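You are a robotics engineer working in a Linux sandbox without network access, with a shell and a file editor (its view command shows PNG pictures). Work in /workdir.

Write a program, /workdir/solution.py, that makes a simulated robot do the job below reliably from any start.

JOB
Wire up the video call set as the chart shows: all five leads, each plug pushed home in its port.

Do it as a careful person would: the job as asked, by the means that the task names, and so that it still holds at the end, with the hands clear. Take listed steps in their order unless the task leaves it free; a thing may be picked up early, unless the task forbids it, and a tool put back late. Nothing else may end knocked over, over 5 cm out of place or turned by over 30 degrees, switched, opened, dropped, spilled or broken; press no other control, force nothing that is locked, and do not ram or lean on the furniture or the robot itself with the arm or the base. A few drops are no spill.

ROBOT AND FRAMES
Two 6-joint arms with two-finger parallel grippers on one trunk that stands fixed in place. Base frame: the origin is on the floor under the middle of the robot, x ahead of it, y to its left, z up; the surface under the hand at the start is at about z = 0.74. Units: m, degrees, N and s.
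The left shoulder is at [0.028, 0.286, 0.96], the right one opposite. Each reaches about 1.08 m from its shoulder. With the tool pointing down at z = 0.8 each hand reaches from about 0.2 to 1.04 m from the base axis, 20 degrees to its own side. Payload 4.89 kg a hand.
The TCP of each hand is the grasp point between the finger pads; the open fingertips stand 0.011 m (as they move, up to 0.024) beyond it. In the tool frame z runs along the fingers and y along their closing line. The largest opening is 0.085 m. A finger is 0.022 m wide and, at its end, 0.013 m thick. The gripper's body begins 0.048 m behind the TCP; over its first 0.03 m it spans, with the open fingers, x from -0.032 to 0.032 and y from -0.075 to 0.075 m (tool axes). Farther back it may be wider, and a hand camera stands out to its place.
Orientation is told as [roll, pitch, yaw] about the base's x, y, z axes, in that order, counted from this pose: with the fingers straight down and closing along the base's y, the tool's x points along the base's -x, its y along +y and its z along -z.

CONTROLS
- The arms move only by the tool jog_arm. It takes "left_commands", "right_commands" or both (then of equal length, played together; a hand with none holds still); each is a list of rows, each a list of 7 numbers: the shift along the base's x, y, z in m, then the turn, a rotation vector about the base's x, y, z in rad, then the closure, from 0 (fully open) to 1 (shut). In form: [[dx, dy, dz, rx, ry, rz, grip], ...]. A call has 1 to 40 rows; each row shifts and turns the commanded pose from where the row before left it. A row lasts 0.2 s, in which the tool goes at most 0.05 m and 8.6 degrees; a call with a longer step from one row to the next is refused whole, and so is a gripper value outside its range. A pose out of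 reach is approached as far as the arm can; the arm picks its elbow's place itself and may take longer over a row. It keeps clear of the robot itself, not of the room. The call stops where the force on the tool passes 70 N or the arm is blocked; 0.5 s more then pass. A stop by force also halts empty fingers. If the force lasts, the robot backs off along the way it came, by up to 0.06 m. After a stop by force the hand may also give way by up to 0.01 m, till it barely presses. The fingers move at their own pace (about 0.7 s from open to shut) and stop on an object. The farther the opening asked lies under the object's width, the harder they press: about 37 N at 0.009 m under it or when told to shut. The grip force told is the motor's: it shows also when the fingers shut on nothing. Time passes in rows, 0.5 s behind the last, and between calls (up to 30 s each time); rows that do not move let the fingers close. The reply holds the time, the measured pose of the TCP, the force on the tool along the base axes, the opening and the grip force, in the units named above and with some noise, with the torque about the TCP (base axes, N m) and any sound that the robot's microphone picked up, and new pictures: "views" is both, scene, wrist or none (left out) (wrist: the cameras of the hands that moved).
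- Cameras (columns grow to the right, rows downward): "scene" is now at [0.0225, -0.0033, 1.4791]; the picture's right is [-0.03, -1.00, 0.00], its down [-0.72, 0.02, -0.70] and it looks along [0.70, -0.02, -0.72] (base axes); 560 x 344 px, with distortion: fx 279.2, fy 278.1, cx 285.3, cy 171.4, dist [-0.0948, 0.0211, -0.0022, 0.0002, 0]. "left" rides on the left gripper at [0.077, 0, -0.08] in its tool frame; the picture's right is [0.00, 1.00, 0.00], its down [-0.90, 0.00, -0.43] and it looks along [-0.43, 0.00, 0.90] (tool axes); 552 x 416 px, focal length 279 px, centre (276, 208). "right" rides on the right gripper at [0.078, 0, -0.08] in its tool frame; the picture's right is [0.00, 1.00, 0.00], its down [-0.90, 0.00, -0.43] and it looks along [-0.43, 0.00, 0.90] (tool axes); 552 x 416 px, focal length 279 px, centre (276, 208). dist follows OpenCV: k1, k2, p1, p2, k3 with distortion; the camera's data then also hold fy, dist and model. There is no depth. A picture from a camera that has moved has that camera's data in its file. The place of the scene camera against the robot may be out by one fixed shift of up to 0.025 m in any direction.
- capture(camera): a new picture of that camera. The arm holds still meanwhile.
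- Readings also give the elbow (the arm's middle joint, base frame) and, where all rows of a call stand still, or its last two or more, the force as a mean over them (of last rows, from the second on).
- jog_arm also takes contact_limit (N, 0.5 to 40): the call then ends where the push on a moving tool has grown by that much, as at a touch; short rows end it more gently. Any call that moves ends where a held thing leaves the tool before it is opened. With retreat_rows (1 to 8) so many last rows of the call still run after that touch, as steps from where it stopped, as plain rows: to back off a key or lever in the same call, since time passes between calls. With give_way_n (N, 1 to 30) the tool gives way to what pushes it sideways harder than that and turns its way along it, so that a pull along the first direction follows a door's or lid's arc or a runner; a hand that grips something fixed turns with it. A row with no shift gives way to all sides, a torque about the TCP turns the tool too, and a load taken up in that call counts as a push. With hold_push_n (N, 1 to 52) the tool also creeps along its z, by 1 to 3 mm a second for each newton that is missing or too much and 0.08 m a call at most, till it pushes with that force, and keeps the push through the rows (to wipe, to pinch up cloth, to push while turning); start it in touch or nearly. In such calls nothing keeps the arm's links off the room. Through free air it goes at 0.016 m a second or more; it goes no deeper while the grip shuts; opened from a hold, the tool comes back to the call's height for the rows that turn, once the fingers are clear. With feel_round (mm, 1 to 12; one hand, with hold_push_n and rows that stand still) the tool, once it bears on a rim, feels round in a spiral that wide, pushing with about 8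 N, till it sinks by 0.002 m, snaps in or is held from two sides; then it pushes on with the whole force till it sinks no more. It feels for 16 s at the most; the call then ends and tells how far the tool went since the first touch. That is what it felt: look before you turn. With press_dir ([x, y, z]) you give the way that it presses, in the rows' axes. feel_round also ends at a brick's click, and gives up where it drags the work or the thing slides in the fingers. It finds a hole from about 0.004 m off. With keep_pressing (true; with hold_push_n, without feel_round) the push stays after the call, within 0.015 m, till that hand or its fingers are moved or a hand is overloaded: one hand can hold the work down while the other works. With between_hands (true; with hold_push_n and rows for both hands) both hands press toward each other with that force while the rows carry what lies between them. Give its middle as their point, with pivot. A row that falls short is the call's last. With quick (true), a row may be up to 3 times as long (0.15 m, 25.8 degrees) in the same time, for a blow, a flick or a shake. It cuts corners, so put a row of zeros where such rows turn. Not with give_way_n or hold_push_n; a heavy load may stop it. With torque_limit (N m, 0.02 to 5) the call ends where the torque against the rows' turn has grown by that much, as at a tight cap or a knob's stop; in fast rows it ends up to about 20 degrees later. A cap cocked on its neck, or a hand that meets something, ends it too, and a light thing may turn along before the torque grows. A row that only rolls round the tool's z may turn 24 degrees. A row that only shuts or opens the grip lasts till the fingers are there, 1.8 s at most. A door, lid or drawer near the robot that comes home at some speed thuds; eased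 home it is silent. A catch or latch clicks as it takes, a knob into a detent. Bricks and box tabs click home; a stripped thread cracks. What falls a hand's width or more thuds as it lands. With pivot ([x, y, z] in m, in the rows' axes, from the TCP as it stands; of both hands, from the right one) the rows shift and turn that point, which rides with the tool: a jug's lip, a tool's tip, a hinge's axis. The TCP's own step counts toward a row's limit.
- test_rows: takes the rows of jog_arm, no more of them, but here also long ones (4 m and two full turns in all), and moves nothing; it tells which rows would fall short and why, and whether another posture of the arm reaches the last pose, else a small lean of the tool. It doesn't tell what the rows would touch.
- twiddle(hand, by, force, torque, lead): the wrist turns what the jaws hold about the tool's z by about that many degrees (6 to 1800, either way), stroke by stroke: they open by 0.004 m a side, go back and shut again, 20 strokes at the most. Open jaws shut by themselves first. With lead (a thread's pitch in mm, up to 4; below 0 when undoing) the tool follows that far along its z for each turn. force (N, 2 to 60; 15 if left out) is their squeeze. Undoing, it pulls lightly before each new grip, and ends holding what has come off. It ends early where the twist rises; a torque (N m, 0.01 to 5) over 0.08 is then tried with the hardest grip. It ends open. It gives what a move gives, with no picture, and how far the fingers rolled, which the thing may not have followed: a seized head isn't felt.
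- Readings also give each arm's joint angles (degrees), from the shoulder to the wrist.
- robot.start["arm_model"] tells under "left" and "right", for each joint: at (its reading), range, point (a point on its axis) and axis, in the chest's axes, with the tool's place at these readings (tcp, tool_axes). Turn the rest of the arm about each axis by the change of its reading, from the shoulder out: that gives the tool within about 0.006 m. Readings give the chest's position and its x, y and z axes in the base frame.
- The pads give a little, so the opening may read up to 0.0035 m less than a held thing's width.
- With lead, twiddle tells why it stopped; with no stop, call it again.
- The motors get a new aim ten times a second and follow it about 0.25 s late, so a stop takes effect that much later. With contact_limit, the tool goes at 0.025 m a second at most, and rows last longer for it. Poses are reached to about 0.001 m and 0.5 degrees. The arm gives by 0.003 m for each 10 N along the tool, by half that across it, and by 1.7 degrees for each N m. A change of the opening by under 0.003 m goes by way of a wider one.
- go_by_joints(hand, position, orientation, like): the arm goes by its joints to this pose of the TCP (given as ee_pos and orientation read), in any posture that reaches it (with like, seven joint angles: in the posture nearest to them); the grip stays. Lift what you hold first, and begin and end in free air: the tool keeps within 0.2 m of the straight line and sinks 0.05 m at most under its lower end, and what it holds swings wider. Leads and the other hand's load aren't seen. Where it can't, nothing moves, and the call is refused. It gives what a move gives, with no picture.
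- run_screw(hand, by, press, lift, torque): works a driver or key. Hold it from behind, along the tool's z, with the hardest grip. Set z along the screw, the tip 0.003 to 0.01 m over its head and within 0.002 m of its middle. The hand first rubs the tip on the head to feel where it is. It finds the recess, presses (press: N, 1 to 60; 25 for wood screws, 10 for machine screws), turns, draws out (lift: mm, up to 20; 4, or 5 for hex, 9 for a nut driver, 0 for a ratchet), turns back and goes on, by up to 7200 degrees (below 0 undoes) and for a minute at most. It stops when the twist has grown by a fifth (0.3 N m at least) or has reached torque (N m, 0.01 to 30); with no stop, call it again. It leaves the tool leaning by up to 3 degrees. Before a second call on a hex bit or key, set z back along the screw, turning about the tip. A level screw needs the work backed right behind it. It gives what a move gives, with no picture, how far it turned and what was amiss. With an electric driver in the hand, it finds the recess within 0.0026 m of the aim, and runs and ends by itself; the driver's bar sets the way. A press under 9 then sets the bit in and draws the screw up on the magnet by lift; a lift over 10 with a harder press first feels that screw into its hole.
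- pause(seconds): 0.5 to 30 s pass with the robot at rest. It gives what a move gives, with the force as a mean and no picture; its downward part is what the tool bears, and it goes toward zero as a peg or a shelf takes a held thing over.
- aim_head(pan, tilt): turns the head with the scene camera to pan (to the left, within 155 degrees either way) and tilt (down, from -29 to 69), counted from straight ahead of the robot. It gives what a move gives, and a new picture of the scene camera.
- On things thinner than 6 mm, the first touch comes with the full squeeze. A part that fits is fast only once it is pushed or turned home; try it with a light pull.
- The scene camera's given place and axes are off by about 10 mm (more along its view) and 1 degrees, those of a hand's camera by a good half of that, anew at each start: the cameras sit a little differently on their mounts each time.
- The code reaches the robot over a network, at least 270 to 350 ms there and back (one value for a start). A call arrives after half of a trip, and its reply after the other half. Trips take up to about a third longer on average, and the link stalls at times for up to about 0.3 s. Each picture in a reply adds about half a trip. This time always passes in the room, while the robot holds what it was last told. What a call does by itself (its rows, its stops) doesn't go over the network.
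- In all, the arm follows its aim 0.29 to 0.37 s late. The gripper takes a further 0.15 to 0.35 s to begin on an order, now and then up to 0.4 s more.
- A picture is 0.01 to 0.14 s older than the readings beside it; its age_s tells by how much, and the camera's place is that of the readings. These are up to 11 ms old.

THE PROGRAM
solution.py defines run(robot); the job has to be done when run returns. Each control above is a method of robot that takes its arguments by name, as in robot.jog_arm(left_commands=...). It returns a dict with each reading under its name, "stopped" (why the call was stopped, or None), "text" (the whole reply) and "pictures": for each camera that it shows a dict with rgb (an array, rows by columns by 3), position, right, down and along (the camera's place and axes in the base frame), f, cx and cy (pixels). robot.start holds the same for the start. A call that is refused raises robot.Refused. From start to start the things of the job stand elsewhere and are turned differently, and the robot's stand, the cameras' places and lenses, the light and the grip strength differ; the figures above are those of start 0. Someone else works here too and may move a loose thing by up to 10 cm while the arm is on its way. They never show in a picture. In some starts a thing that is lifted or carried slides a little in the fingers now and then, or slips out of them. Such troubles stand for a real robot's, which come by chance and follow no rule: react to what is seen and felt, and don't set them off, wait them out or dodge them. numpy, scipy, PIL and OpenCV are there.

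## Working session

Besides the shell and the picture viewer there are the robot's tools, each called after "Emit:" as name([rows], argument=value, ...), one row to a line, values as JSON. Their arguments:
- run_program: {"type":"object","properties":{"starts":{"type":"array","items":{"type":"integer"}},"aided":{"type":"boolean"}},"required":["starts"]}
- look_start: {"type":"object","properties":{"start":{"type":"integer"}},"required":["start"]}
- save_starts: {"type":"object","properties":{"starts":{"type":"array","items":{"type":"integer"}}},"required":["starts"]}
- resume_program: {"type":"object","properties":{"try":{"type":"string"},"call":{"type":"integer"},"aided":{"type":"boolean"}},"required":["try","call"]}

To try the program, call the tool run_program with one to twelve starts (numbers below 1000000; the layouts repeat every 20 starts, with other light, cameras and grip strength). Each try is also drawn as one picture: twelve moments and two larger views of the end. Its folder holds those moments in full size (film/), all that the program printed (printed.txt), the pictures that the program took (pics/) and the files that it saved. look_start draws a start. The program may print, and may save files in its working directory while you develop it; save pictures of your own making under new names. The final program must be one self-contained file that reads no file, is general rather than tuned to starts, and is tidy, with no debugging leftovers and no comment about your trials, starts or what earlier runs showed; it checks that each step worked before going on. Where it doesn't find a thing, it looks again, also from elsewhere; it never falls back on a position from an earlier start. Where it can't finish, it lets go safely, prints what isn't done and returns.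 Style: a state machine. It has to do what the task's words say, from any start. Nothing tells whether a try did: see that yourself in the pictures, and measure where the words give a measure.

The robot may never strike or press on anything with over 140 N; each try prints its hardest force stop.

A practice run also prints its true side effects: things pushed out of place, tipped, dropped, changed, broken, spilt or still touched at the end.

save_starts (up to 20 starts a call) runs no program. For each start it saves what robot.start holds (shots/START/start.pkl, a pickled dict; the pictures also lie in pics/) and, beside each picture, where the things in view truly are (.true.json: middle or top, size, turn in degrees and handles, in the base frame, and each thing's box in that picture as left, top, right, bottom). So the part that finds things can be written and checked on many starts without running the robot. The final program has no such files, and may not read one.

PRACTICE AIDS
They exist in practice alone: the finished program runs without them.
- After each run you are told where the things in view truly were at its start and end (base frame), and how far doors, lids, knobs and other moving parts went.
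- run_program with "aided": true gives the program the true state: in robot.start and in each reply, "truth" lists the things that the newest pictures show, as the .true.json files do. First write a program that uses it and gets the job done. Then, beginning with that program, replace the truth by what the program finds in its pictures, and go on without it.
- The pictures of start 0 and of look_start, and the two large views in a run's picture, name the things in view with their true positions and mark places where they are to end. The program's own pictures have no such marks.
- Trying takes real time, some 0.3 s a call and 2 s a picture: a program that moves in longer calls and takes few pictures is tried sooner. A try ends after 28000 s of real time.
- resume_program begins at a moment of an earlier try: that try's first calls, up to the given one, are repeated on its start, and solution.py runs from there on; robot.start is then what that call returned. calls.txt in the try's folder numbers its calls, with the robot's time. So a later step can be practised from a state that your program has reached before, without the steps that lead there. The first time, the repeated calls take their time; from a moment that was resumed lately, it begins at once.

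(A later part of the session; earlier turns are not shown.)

Emit:
run_program(starts=[0])

```text
start 0: the program ran to its end; ended at 49 s after 21 calls; force stops 0; side effects: none; picture: runs/002_start0/film.png
truly, at the start (base frame, m): green lead middle [0.584, 0.083, 0.742]; green plug middle [0.715, 0.106, 0.745], turned -93.0 degrees; green plug middle [0.713, 0.032, 0.745], turned -103.0 degrees; red lead middle [0.645, 0.259, 0.742]; red plug middle [0.774, 0.23, 0.745], turned -116.0 degrees; red plug middle [0.748, 0.176, 0.745], turned -116.0 degrees; blue lead middle [0.659, 0.049, 0.743]; blue plug middle [0.787, 0.072, 0.745], turned -89.0 degrees; blue plug middle [0.79, 0.012, 0.745], turned -95.0 degrees; yellow lead middle [0.574, -0.235, 0.743]; yellow plug middle [0.703, -0.19, 0.746], turned -84.0 degrees; yellow plug middle [0.705, -0.25, 0.746], turned -78.0 degrees; white lead middle [0.679, -0.209, 0.742]; white plug middle [0.802, -0.165, 0.746], turned -84.0 degrees; white plug middle [0.812, -0.224, 0.746], turned -83.0 degrees; orange drive middle [0.61, -0.54, 0.748], turned -87.0 degrees
truly, at the end (base frame, m): green lead middle [0.584, 0.083, 0.742]; green plug middle [0.715, 0.106, 0.745], turned -93.0 degrees; green plug middle [0.713, 0.032, 0.745], turned -103.0 degrees; red lead middle [0.645, 0.259, 0.742]; red plug middle [0.774, 0.23, 0.745], turned -116.0 degrees; red plug middle [0.748, 0.176, 0.745], turned -116.0 degrees; blue lead middle [0.659, 0.049, 0.743]; blue plug middle [0.787, 0.072, 0.745], turned -89.0 degrees; blue plug middle [0.79, 0.012, 0.745], turned -95.0 degrees; yellow lead middle [0.574, -0.235, 0.743]; yellow plug middle [0.703, -0.19, 0.746], turned -84.0 degrees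; yellow plug middle [0.705, -0.25, 0.746], turned -78.0 degrees; white lead middle [0.679, -0.209, 0.742]; white plug middle [0.802, -0.165, 0.746], turned -84.0 degrees; white plug middle [0.812, -0.224, 0.746], turned -83.0 degrees; orange fan middle [0.815, 0.415, 0.749], turned -90.0 degrees
 a turn about the tool's z of: [180.0, -160.0]"]
 t=35.6 left [0.8114, 0.1786, 0.7914] [0.4, -20.1, -0.5] F [0.2, 0.3, -0.1] T [0.01, 0.01, 0.04] w 0.0855 0.1 None ["left joints allow a turn about the tool's z of: [180.0, -160.0]"]
 t=37.7 left [0.8096, 0.2557, 0.7888] [-0.2, -20.1, 0.3] F [0.5, 0.3, 0.1] T [-0.02, -0.02, -0.02] w 0.0855 0.0 None ["left joints allow a turn about the tool's z of: [170.0, -170.0]"]
 t=40.1 left [0.781, 0.1803, 0.7921] [0.0, -19.7, 0.3] F [0.4, 0.4, -0.4] T [0.0, -0.04, -0.02] w 0.0855 0.2 None ["left joints allow a turn about the tool's z of: [180.0, -160.0]"]
 t=42.7 left [0.7791, 0.1809, 0.7893] [-0.2, -20.2, -0.3] F [0.6, 0.0, -1.2] T [0.0, -0.02, 0.0] w 0.0171 0.1 None ["left joints allow a turn about the tool's z of: [180.0, -160.0]"]
 t=45.4 left [0.7807, 0.1807, 0.7899] [0.3, -19.8, -0.1] F [0.7, 0.0, -0.8] T [0.02, -0.04, -0.01] w 0.0345 0.0 None ["left joints allow a turn about the tool's z of: [180.0, -160.0]"]
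 t=48.1 left [0.7804, 0.1795, 0.7893] [0.3, -19.8, -0.1] F [1.0, 0.6, -0.7] T [-0.03, 0.01, -0.01] w 0.0001 26.8 None ["left joints allow a turn about the tool's z of: [180.0, -160.0]"]
{'stopped': None, 'text': 'taken', 'taken': '', 'pictures': {'left': {'position': array([0.6783, 0.1772, 0.8396]), 'right': array([0.0018, 1.    , 0.0032]), 'down': array([ 0.7041, -0.0035,  0.7101]), 'along': array([ 0.7101,  0.001 , -0.7041]), 'f': 278.7, 'cx': 276.0, 'cy': 208.0, 'age_s': 0.038, 'rgb': array([[[ 97,  73,  47],
        [ 97,  73,  47],
        [ 93,  69,  43],
        ...,
        [104,  74,  41],
        [106,  76,  42],
        [106,  74,  41]],

       [[ 98,  74,  48],
        [ 97,  73,  47],
        [ 94,  70,  45],
        ...,
        [105,  74,  41],
        [106,  76,  42],
        [105,  75,  41]],

       [[ 98,  74,  48],
        [ 95,  71,  46],
        [ 94,  70,  45],
        ...,
        [106,  76,  43],
        [104,  74,  40],
        [104,  75,  40]],

       ...,

       [[  5,   3,   0],
        [  4,   2,   0],
        [  5,   3,   1],
        ...,
        [  6,   3,   1],
        [  6,   4,   2],
        [  6,   4,   3]],

       [[  3,   2,   0],
        [  3,   1,   0],
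        [  4,   2,   1],
        ...,
        [  6,   4,   2],
        [  6,   4,   2],
        [  5,   4,   3]],

       [[  3,   2,   1],
        [  3,   2,   0],
        [  2,   1,   0],
        ...,
        [  7,   4,   2],
        [  6,   4,   2],
        [  6,   4,   3]]], shape=(416, 552, 3), dtype=uint8)}}}
```

```bash
cd /workdir; ls runs/002_start0 runs/002_start0/*/; head -c 5000 runs/002_start0/printed.txt; cat runs/002_start0/calls.txt | head -8
```

```text
runs/002_start0:
calls.txt
film
film.png
pics
printed.txt
solution.py

runs/002_start0/film/:
00_0s.png
01_8s.png
02_8s.png
03_14s.png
04_21s.png
05_27s.png
06_27s.png
07_34s.png
08_40s.png
09_48s.png
10_48s.png
11_49s.png

runs/002_start0/pics/:
000_left.json
000_left.png
000_right.json
000_right.png
000_scene.json
000_scene.png
002_right.json
002_right.png
003_right.json
003_right.png
005_right.json
005_right.png
006_right.json
006_right.png
007_right.json
007_right.png
009_right.json
009_right.png
010_right.json
010_right.png
014_left.json
014_left.png
016_left.json
016_left.png
017_left.json
017_left.png
018_left.json
018_left.png
020_left.json
020_left.png
021_left.json
021_left.png
022_left.json
022_left.png
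024_left.json
024_left.png
025_left.json
025_left.png
026_left.json
026_left.png
026_scene.json
026_scene.png
027_left.json
027_left.png
dict_keys(['stopped', 'text', 't', 'left_ee_pos', 'left_orientation', 'left_contact_force', 'left_ft_torque', 'left_gripper_width', 'left_finger_force', 'left_joint angles', 'left_elbow', 'right_ee_pos', 'right_orientation', 'right_contact_force', 'right_ft_torque', 'right_gripper_width', 'right_finger_force', 'right_joint angles', 'right_elbow', 'chest position', 'chest axes', 'head pan, tilt', 'pictures', 'arm_model'])
{'left': {'at': [13.43, 4.96, 0.0, 97.32, 102.3, 89.98, 13.46], 'range': [[-170.0, 170.0], [-95.0, 112.0], [0.0, 0.0], [2.0, 164.0], [-66.0, 273.0], [-170.0, 170.0], [-175.0, 175.0]], 'point': [[0.06, 0.42, 0.0], [0.028, 0.2858, 0.0], [0.028, 0.2858, 0.0], [0.0941, 0.4047, 0.4234], [0.4667, 0.3157, 0.3401], [0.4372, 0.1922, 0.3401], [0.5345, 0.1689, 0.2401]], 'axis': [[0.0, 0.0, -1.0], [0.2322, 0.9727, 0.0], [0.0, 0.0, 0.0], [0.2322, 0.9727, 0.0], [-0.2322, -0.9727, 0.0], [0.9727, -0.2322, 0.0004], [-0.0003, 0.0004, 1.0]], 'slides': [False, False, False, False, False, False, False], 'tcp': [0.5345, 0.1689, 0.098], 'tool_axes': [[-1.0, -0.0006, -0.0003], [-0.0006, 1.0, -0.0004], [0.0003, -0.0004, -1.0]]}, 'right': {'at': [-8.83, 11.15, 0.0, 97.62, 108.85, 90.13, -8.88], 'range': [[-170.0, 170.0], [-95.0, 112.0], [0.0, 0.0], [2.0, 164.0], [-66.0, 273.0], [-170.0, 170.0], [-175.0, 175.0]], 'point': [[0.06, -0.42, 0.0], [0.0812, -0.2836, 0.0], [0.0812, -0.2836, 0.0], [0.1423, -0.4257, 0.417], [0.509, -0.4827, 0.2908], [0.5285, -0.3572, 0.2908], [0.6274, -0.3728, 0.1909]], 'axis': [[0.0, 0.0, 1.0], [0.1535, 0.9882, 0.0], [0.0, 0.0, 0.0], [0.1535, 0.9882, 0.0], [-0.1535, -0.9882, 0.0], [-0.9882, 0.1535, -0.0013], [0.0009, -0.0025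, -1.0]], 'slides': [False, False, False, False, False, False, False], 'tcp': [0.6276, -0.3731, 0.0489], 'tool_axes': [[-1.0, -0.0008, -0.0009], [-0.0008, 1.0, -0.0025], [0.0009, -0.0025, -1.0]]}}
 t=2.4 left [0.6008, 0.3498, 0.9985] [-0.2, -0.1, 0.0] F [-0.9, -0.4, -1.1] T [-0.03, -0.01, 0.0] w 0.0855 0.0 None ["left joints allow a turn about the tool's z of: [160.0, -180.0]"]
 t=4.8 right [0.6998, -0.2491, 0.9026] [0.1, -20.0, -0.1] F [0.6, 0.3, -0.9] T [0.02, -0.01, -0.03] w 0.0851 0.0 None ["right joints allow a turn about the tool's z of: [170.0, -170.0]"]
t: 4.8
left_ee_pos: [0.6007, 0.3496, 0.9985]
left_orientation: [-0.1, 0.0, 0.1]
left_contact_force: [-0.2, 0.5, -0.3]
left_mean force: [-0.28, -0.45, -0.03]
left_ft_torque: [-0.01, 0.01, 0.0]
left_gripper_width: 0.0855
left_finger_force: 0.0
left_joint angles: [-6.9, 8.4, 0.0, 102.5, 110.9, 90.0, -6.8]
left_elbow: [0.1205, 0.4196, 1.3804]
right_ee_pos: [0.6998, -0.2491, 0.9026]
right_orientation: [0.1, -20.0, -0.1]
right_contact_force: [0.6, 0.3, -0.9]
right_mean force: [0.8, 0.51, 0.04]
right_ft_torque: [0.02, -0.01, -0.03]
right_gripper_width: 0.0851
right_finger_force: 0.0
right_joint angles: [3.6, 24.1, 0.0, 106.3, 150.3, 91.3, 3.5]
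right_elbow: [0.2323, -0.4019, 1.3478]
right joints allow a turn about the tool's z of: [170.0, -170.0]
chest position: [0.0001, -0.0, 0.9606]
chest axes: [[1.0, 0.0, 0.0], [0.0, 1.0, 0.0], [0.0, 0.0, 1.0]]
head pan, tilt: [-1.8, 45.8]
 t=7.5 right [0.8089, -0.3629, 0.7896] [0.0, -19.9, -0.2] F [0.3, 0.4, 0.3] T [-0.02, 0.02, 0.01] w 0.0851 0.0 None ["right joints allow a turn about the tool's z of: [180.0, -160.0]"]
 t=9.7 right [0.8105, -0.2976, 0.7874] [0.0, -20.0, 0.3] F [-0.5, -0.2, 0.7] T [0.02, 0.01, 0.0] w 0.0851 0.0 None ["right joints allow a turn about the tool's z of: [170.0, -170.0]"]
 t=11.7 right [0.8097, -0.2268, 0.7909] [-0.1, -20.0, -0.1] F [0.0, -0.9, 0.2] T [-0.02, -0.06, -0.02] w 0.0851 0.0 None ["right joints allow a turn about the tool's z of: [170.0, -180.0]"]
 t=13.8 right [0.8091, -0.1647, 0.7904] [-0.1, -20.0, -0.1] F [0.0, 0.3, -0.4] T [0.02, 0.01, -0.04] w 0.0851 0.0 None ["right joints allow a turn about the tool's z of: [160.0, -180.0]"]
 t=15.9 right [0.8113, -0.1052, 0.7893] [0.0, -20.0, 0.5] F [1.0, -0.1, 0.1] T [0.01, -0.01, -0.02] w 0.0851 0.0 None ["right joints allow a turn about the tool's z of: [160.0, -180.0]"]
 t=18.1 right [0.8106, -0.0143, 0.7891] [0.1, -19.9, -0.1] F [-0.2, -0.4, 0.4] T [-0.04, 0.01, 0.0] w 0.0851 0.1 None ["right joints allow a turn about the tool's z of: [150.0, -190.0]"]
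 t=26.6 left [0.7004, 0.1483, 0.8994] [0.4, -19.8, 0.1] F [0.1, 0.4, 0.0] T [-0.01, 0.0, -0.02] w 0.0855 0.0 None ["left joints allow a turn about the tool's z of: [180.0, -160.0]"]
 t=29.4 left [0.8073, -0.0128, 0.79] [0.0, -20.0, -0.2] F [0.6, -0.6, -0.1] T [0.03, 0.0, -0.02] w 0.0855 0.1 None ["left joints allow a turn about the tool's z of: [190.0, -150.0]"]
 t=31.5 left [0.8121, 0.0459, 0.7912] [-0.2, -20.1, 0.5] F [-0.2, -0.1, -0.4] T [-0.03, -0.01, -0.04] w 0.0855 0.2 None ["left joints allow a turn about the tool's z of: [190.0, -150.0]"]
 t=33.6 left [0.8091, 0.1048, 0.7892] [-0.3, -20.0, -0.2] F [-0.4, -0.3, 0.4] T [-0.01, -0.01, -0.01] w 0.0855 0.0 None ["left joints allow a turn about the tool's z of: [180.0, -160.0]"]
 t=35.6 left [0.8114,1 2.4 s jog_arm
2 4.8 s jog_arm
3 7.5 s jog_arm
4 9.7 s jog_arm
5 11.7 s jog_arm
6 13.8 s jog_arm
7 15.9 s jog_arm
8 18.1 s jog_arm
```

```bash
cd /workdir; cat > mont.py <<'E'
import sys,cv2,numpy as np
# mont.py out cols scale [x0 y0 x1 y1|-] files...   (wrist pictures are shown turned by 180)
a=sys.argv; out=a[1]; cols=int(a[2]); s=float(a[3])
if a[4]=='-': crop=None; fs=a[5:]
else: crop=list(map(int,a[4:8])); fs=a[8:]
ims=[]
for f in fs:
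    im=cv2.imread(f)
    if crop: im=im[crop[1]:crop[3],crop[0]:crop[2]]
    if 'left' in f or 'right' in f: im=im[::-1,::-1]
    im=(255*(im/255.)**0.75).astype(np.uint8)
    im=cv2.resize(im,None,fx=s,fy=s,interpolation=cv2.INTER_CUBIC)
    cv2.putText(im,f.split('/')[-1][:-4],(5,18),0,0.6,(0,255,255),1)
    ims.append(im)
h=max(i.shape[0] for i in ims); w=max(i.shape[1] for i in ims)
ims=[cv2.copyMakeBorder(i,0,h-i.shape[0],0,w-i.shape[1],0) for i in ims]
while len(ims)%cols: ims.append(ims[0]*0)
cv2.imwrite(out,np.vstack([np.hstack(ims[i:i+cols]) for i in range(0,len(ims),cols)]))
E
P=runs/002_start0/pics; python3 mont.py v/a.png 3 1.1 - $P/002_right.png $P/003_right.png $P/007_right.png $P/014_left.png $P/018_left.png $P/021_left.png $P/024_left.png $P/025_left.png $P/026_left.png
```

```text
(no output)
```

View /workdir/v/a.png

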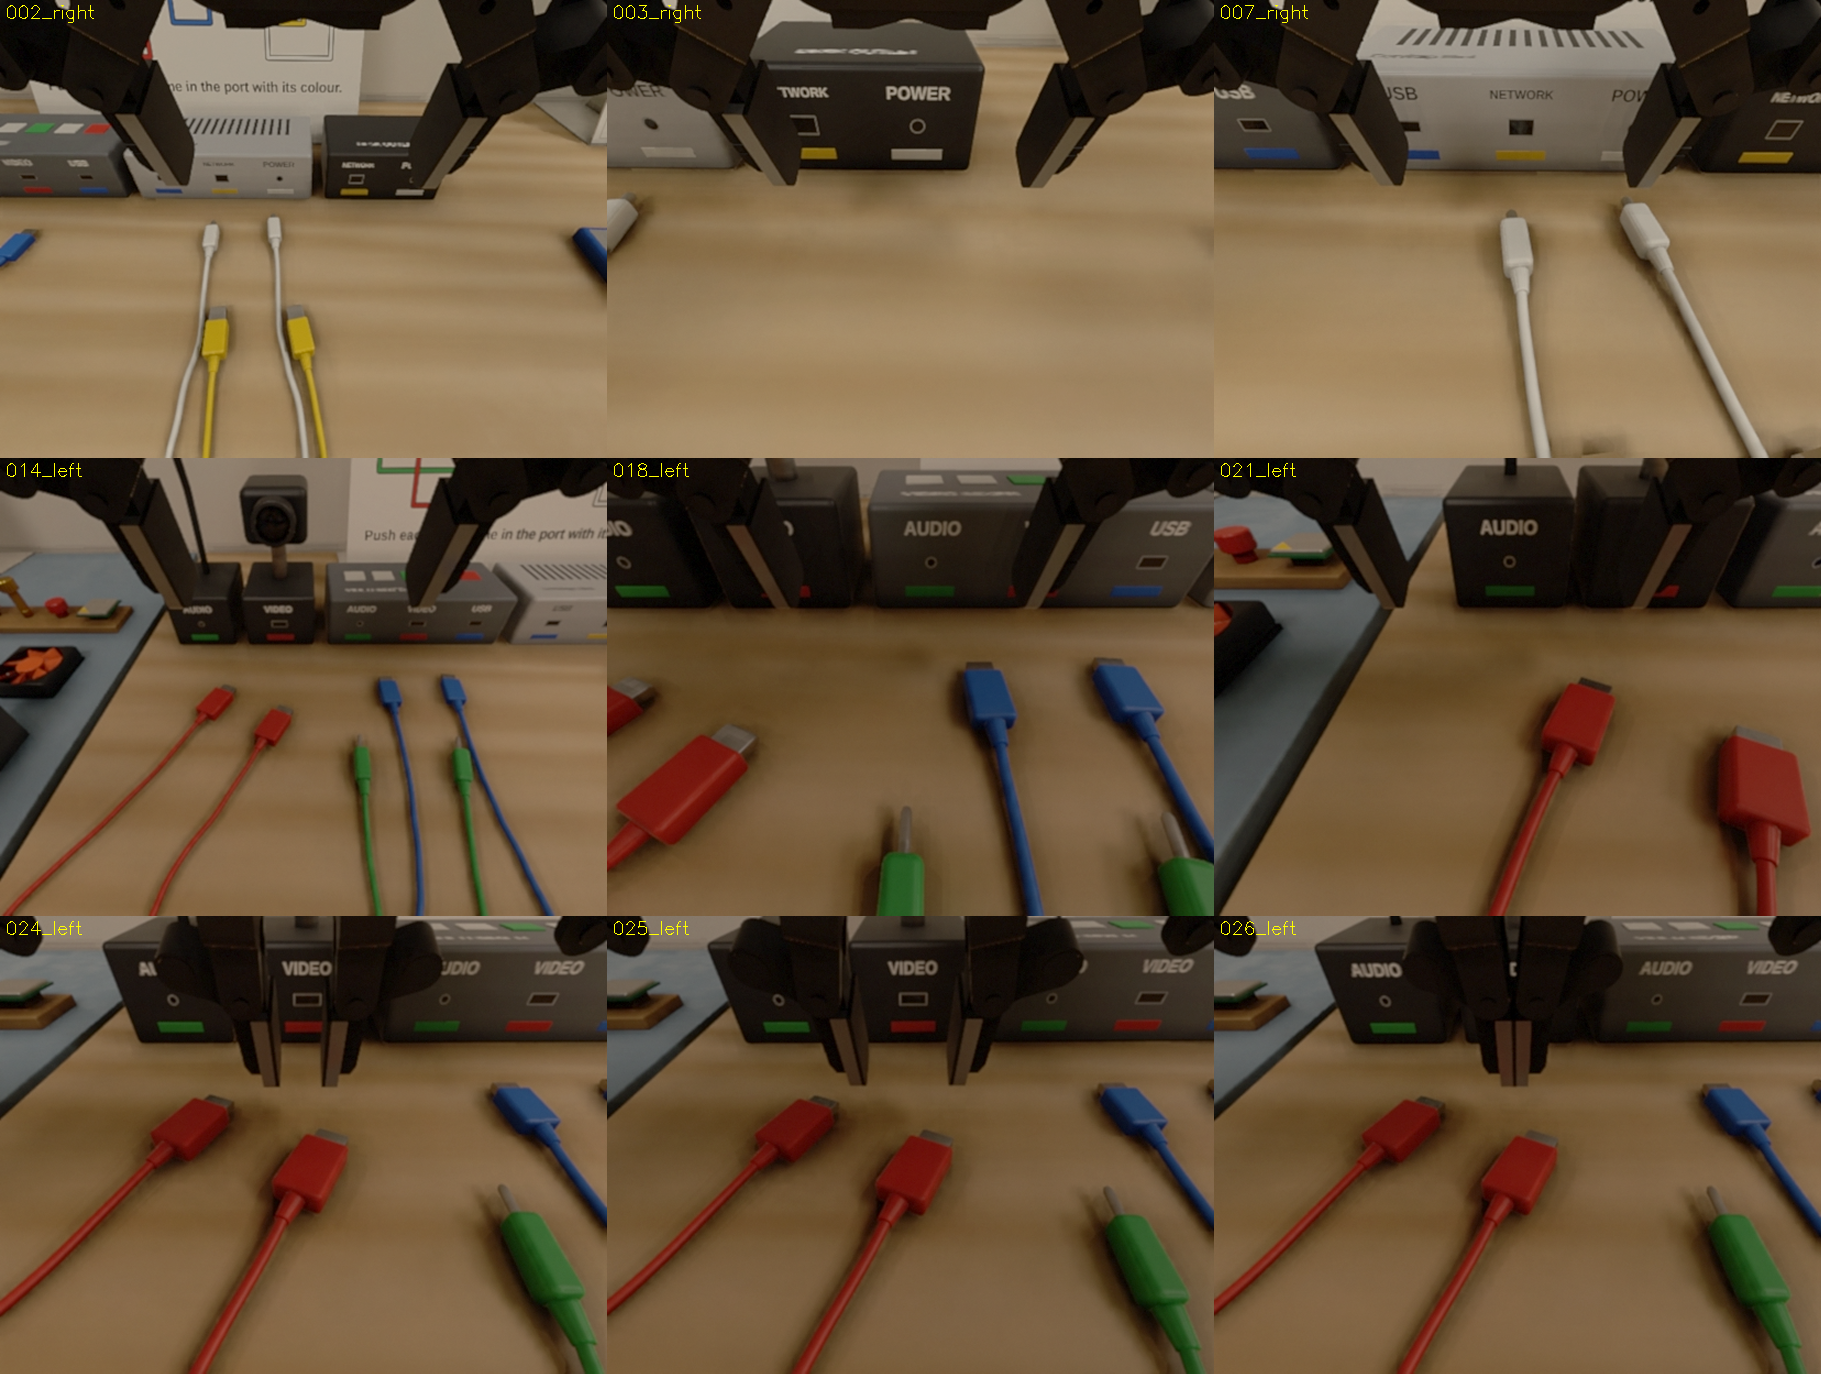

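```bash
cd /workdir; P=runs/002_start0/pics; python3 mont.py v/a.png 4 4 220 270 330 360 $P/003_right.png $P/005_right.png $P/006_right.png $P/007_right.png $P/009_right.png $P/010_right.png $P/017_left.png $P/018_left.png $P/020_left.png $P/021_left.png $P/024_left.png $P/026_left.png; for f in 003_right 005_right 026_left 027_left; do cat $P/$f.json; echo; done
```

```text
{"position": [0.7082, -0.3632, 0.8368], "right": [0.0011, 1.0, -0.0004], "down": [0.7017, -0.0005, 0.7124], "along": [0.7124, -0.0011, -0.7017], "f": 278.7, "cx": 276.0, "cy": 208.0, "age_s": 0.04}
{"position": [0.7099, -0.2987, 0.8365], "right": [-0.0062, 1.0, -0.0003], "down": [0.7016, 0.0046, 0.7125], "along": [0.7125, 0.0042, -0.7016], "f": 278.7, "cx": 276.0, "cy": 208.0, "age_s": 0.034}
{"position": [0.6784, 0.1772, 0.8396], "right": [0.0018, 1.0, 0.0032], "down": [0.7041, -0.0035, 0.7101], "along": [0.7101, 0.001, -0.7041], "f": 278.7, "cx": 276.0, "cy": 208.0, "age_s": 0.042}
{"position": [0.6783, 0.1772, 0.8396], "right": [0.0018, 1.0, 0.0032], "down": [0.7041, -0.0035, 0.7101], "along": [0.7101, 0.001, -0.7041], "f": 278.7, "cx": 276.0, "cy": 208.0, "age_s": 0.038}
```

View /workdir/v/a.png

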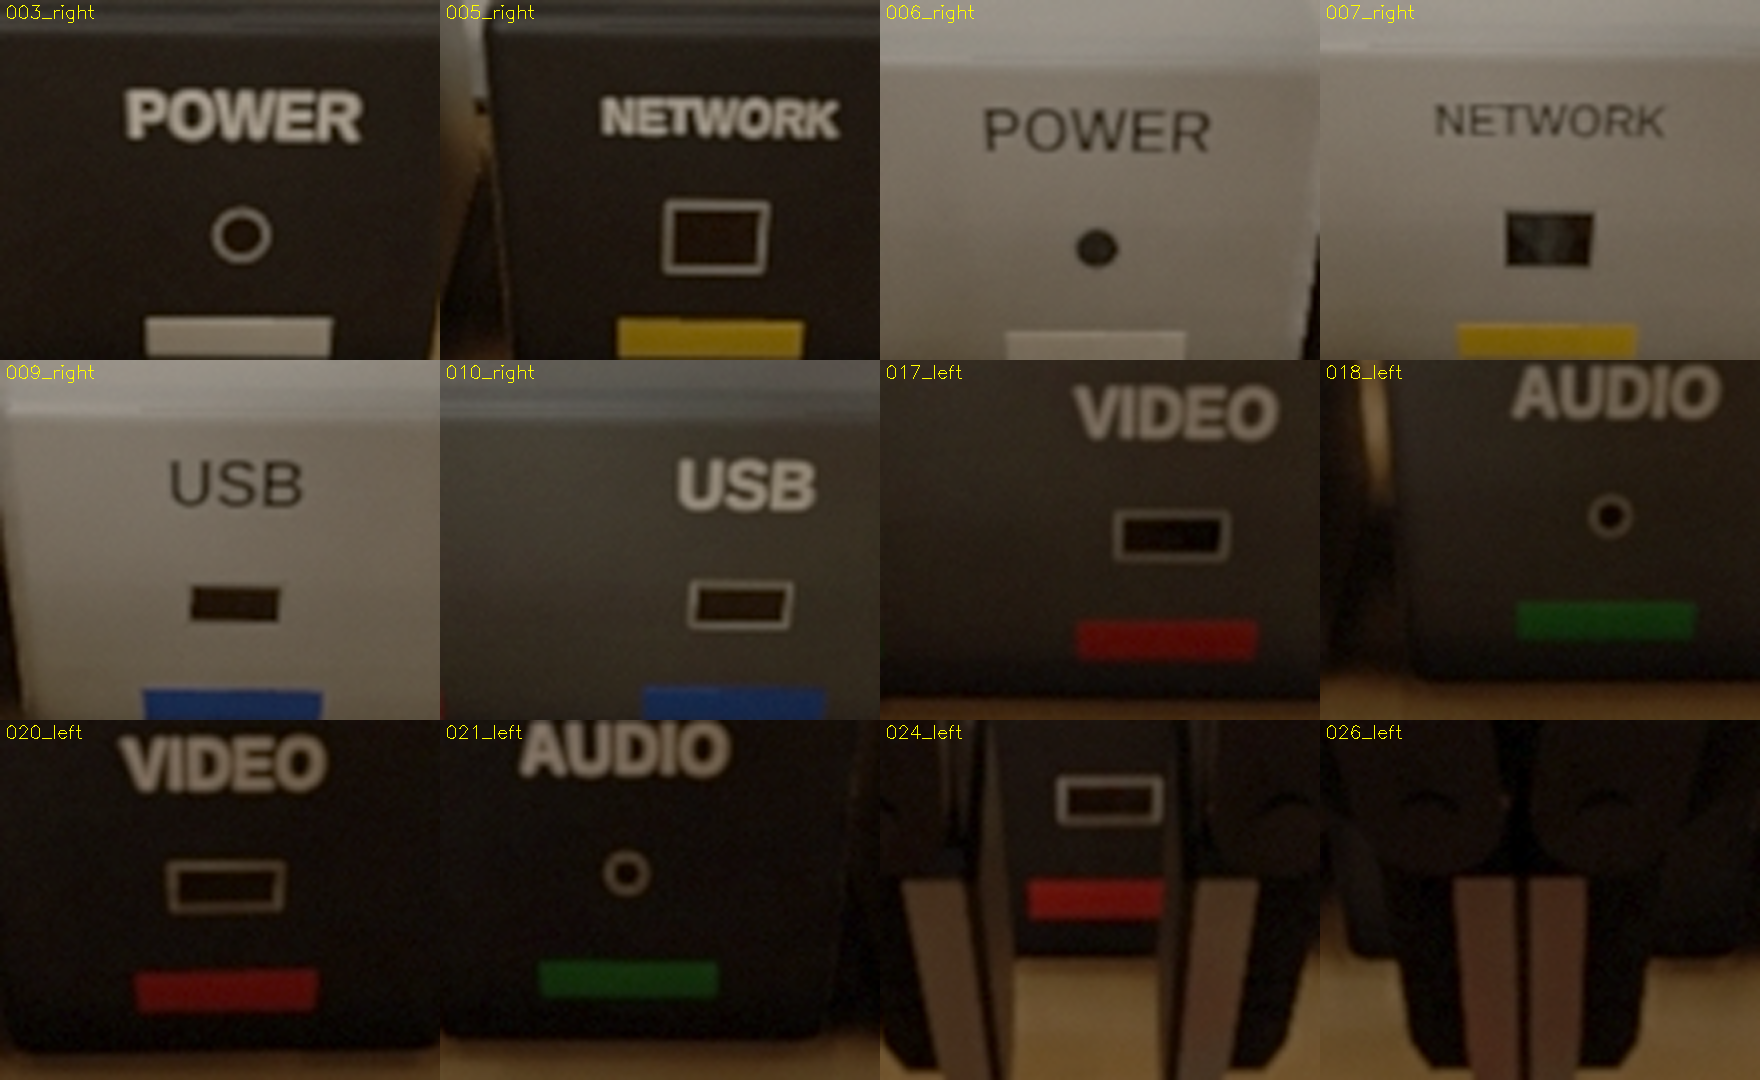

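```bash
cd /workdir; cat > base.py <<'E'
import numpy as np, cv2, pickle
from scipy.spatial.transform import Rotation as Rot
R0=np.array([[-1,0,0],[0,1,0],[0,0,-1.]])
def ori(yaw=0,tilt=0,roll=0):
    return Rot.from_euler('xyz',[roll,-tilt,yaw],degrees=True).as_matrix()@R0
LOG=[]
class H:
    def __init__(s,robot,name):
        s.r=robot; s.n=name; s.g=0.0; s.upd(robot.start); s.cp=s.p.copy(); s.cR=s.R.copy()
    def upd(s,rep):
        s.rep=rep; LOG.append(rep)
        if s.n+'_ee_pos' not in rep: return rep
        s.p=np.array(rep[s.n+'_ee_pos']); s.R=Rot.from_euler('xyz',rep[s.n+'_orientation'],degrees=True).as_matrix()@R0
        s.F=np.array(rep[s.n+'_contact_force']); s.w=rep[s.n+'_gripper_width']
        return rep
    def jog(s,rows,**k):
        rep=s.upd(s.r.jog_arm(**{s.n+'_commands':[[float(v) for v in r] for r in rows]},**k))
        if rep['stopped'] or 'hold_push_n' in k: s.cp=s.p.copy(); s.cR=s.R.copy()
        return rep
    def rows(s,p,R=None,g=None,step=0.04,hold=0,n=None):
        if g is not None: s.g=g
        R=s.cR if R is None else R
        d=np.array(p)-s.cp; w=Rot.from_matrix(R@s.cR.T).as_rotvec()
        n=n or int(max(1,np.ceil(np.linalg.norm(d)/step),np.ceil(np.linalg.norm(w)/0.13)))
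        s.cp=np.array(p,float); s.cR=R
        return [[*(d/n),*(w/n),s.g]]*n+[[0,0,0,0,0,0,s.g]]*hold
    def go(s,p,R=None,g=None,step=0.04,hold=0,**k):
        return s.jog(s.rows(p,R,g,step,hold),**k)
    def say(s,m=''):
        r=s.rep;n=s.n
        print(m,'t=%.1f'%r['t'],n,r[n+'_ee_pos'],r[n+'_orientation'],'err',np.round((s.p-s.cp)*1000,1),'F',r.get(n+'_mean force',r[n+'_contact_force']),'T',r[n+'_ft_torque'],'w',s.w,r[n+'_finger_force'],r['stopped'],[l for l in r['text'].split('\n') if not l.startswith(('left','right','chest','t:','head'))])
def both(robot,L,Rr,pl,Rl,pr,Rr_,g=None,n=10,hold=2,**k):
    a=L.rows(pl,Rl,g,n=n,hold=hold); b=Rr.rows(pr,Rr_,g,n=n,hold=hold)
    f=lambda rows:[[float(v) for v in r] for r in rows]
    rep=robot.jog_arm(left_commands=f(a),right_commands=f(b),**k); L.upd(rep); Rr.upd(rep); LOG.pop(); return rep
E
cat base.py > solution.py; cat >> solution.py <<'E'
def run(robot):
    L=H(robot,'left'); Rr=H(robot,'right')
    both(robot,L,Rr,[0.55,0.18,1.0],ori(0,22),[0.55,-0.22,1.0],ori(0,22),g=1,views='wrist'); L.say(); Rr.say()
    pickle.dump(LOG,open('log.pkl','wb'))
E
```

```text
(no output)
```

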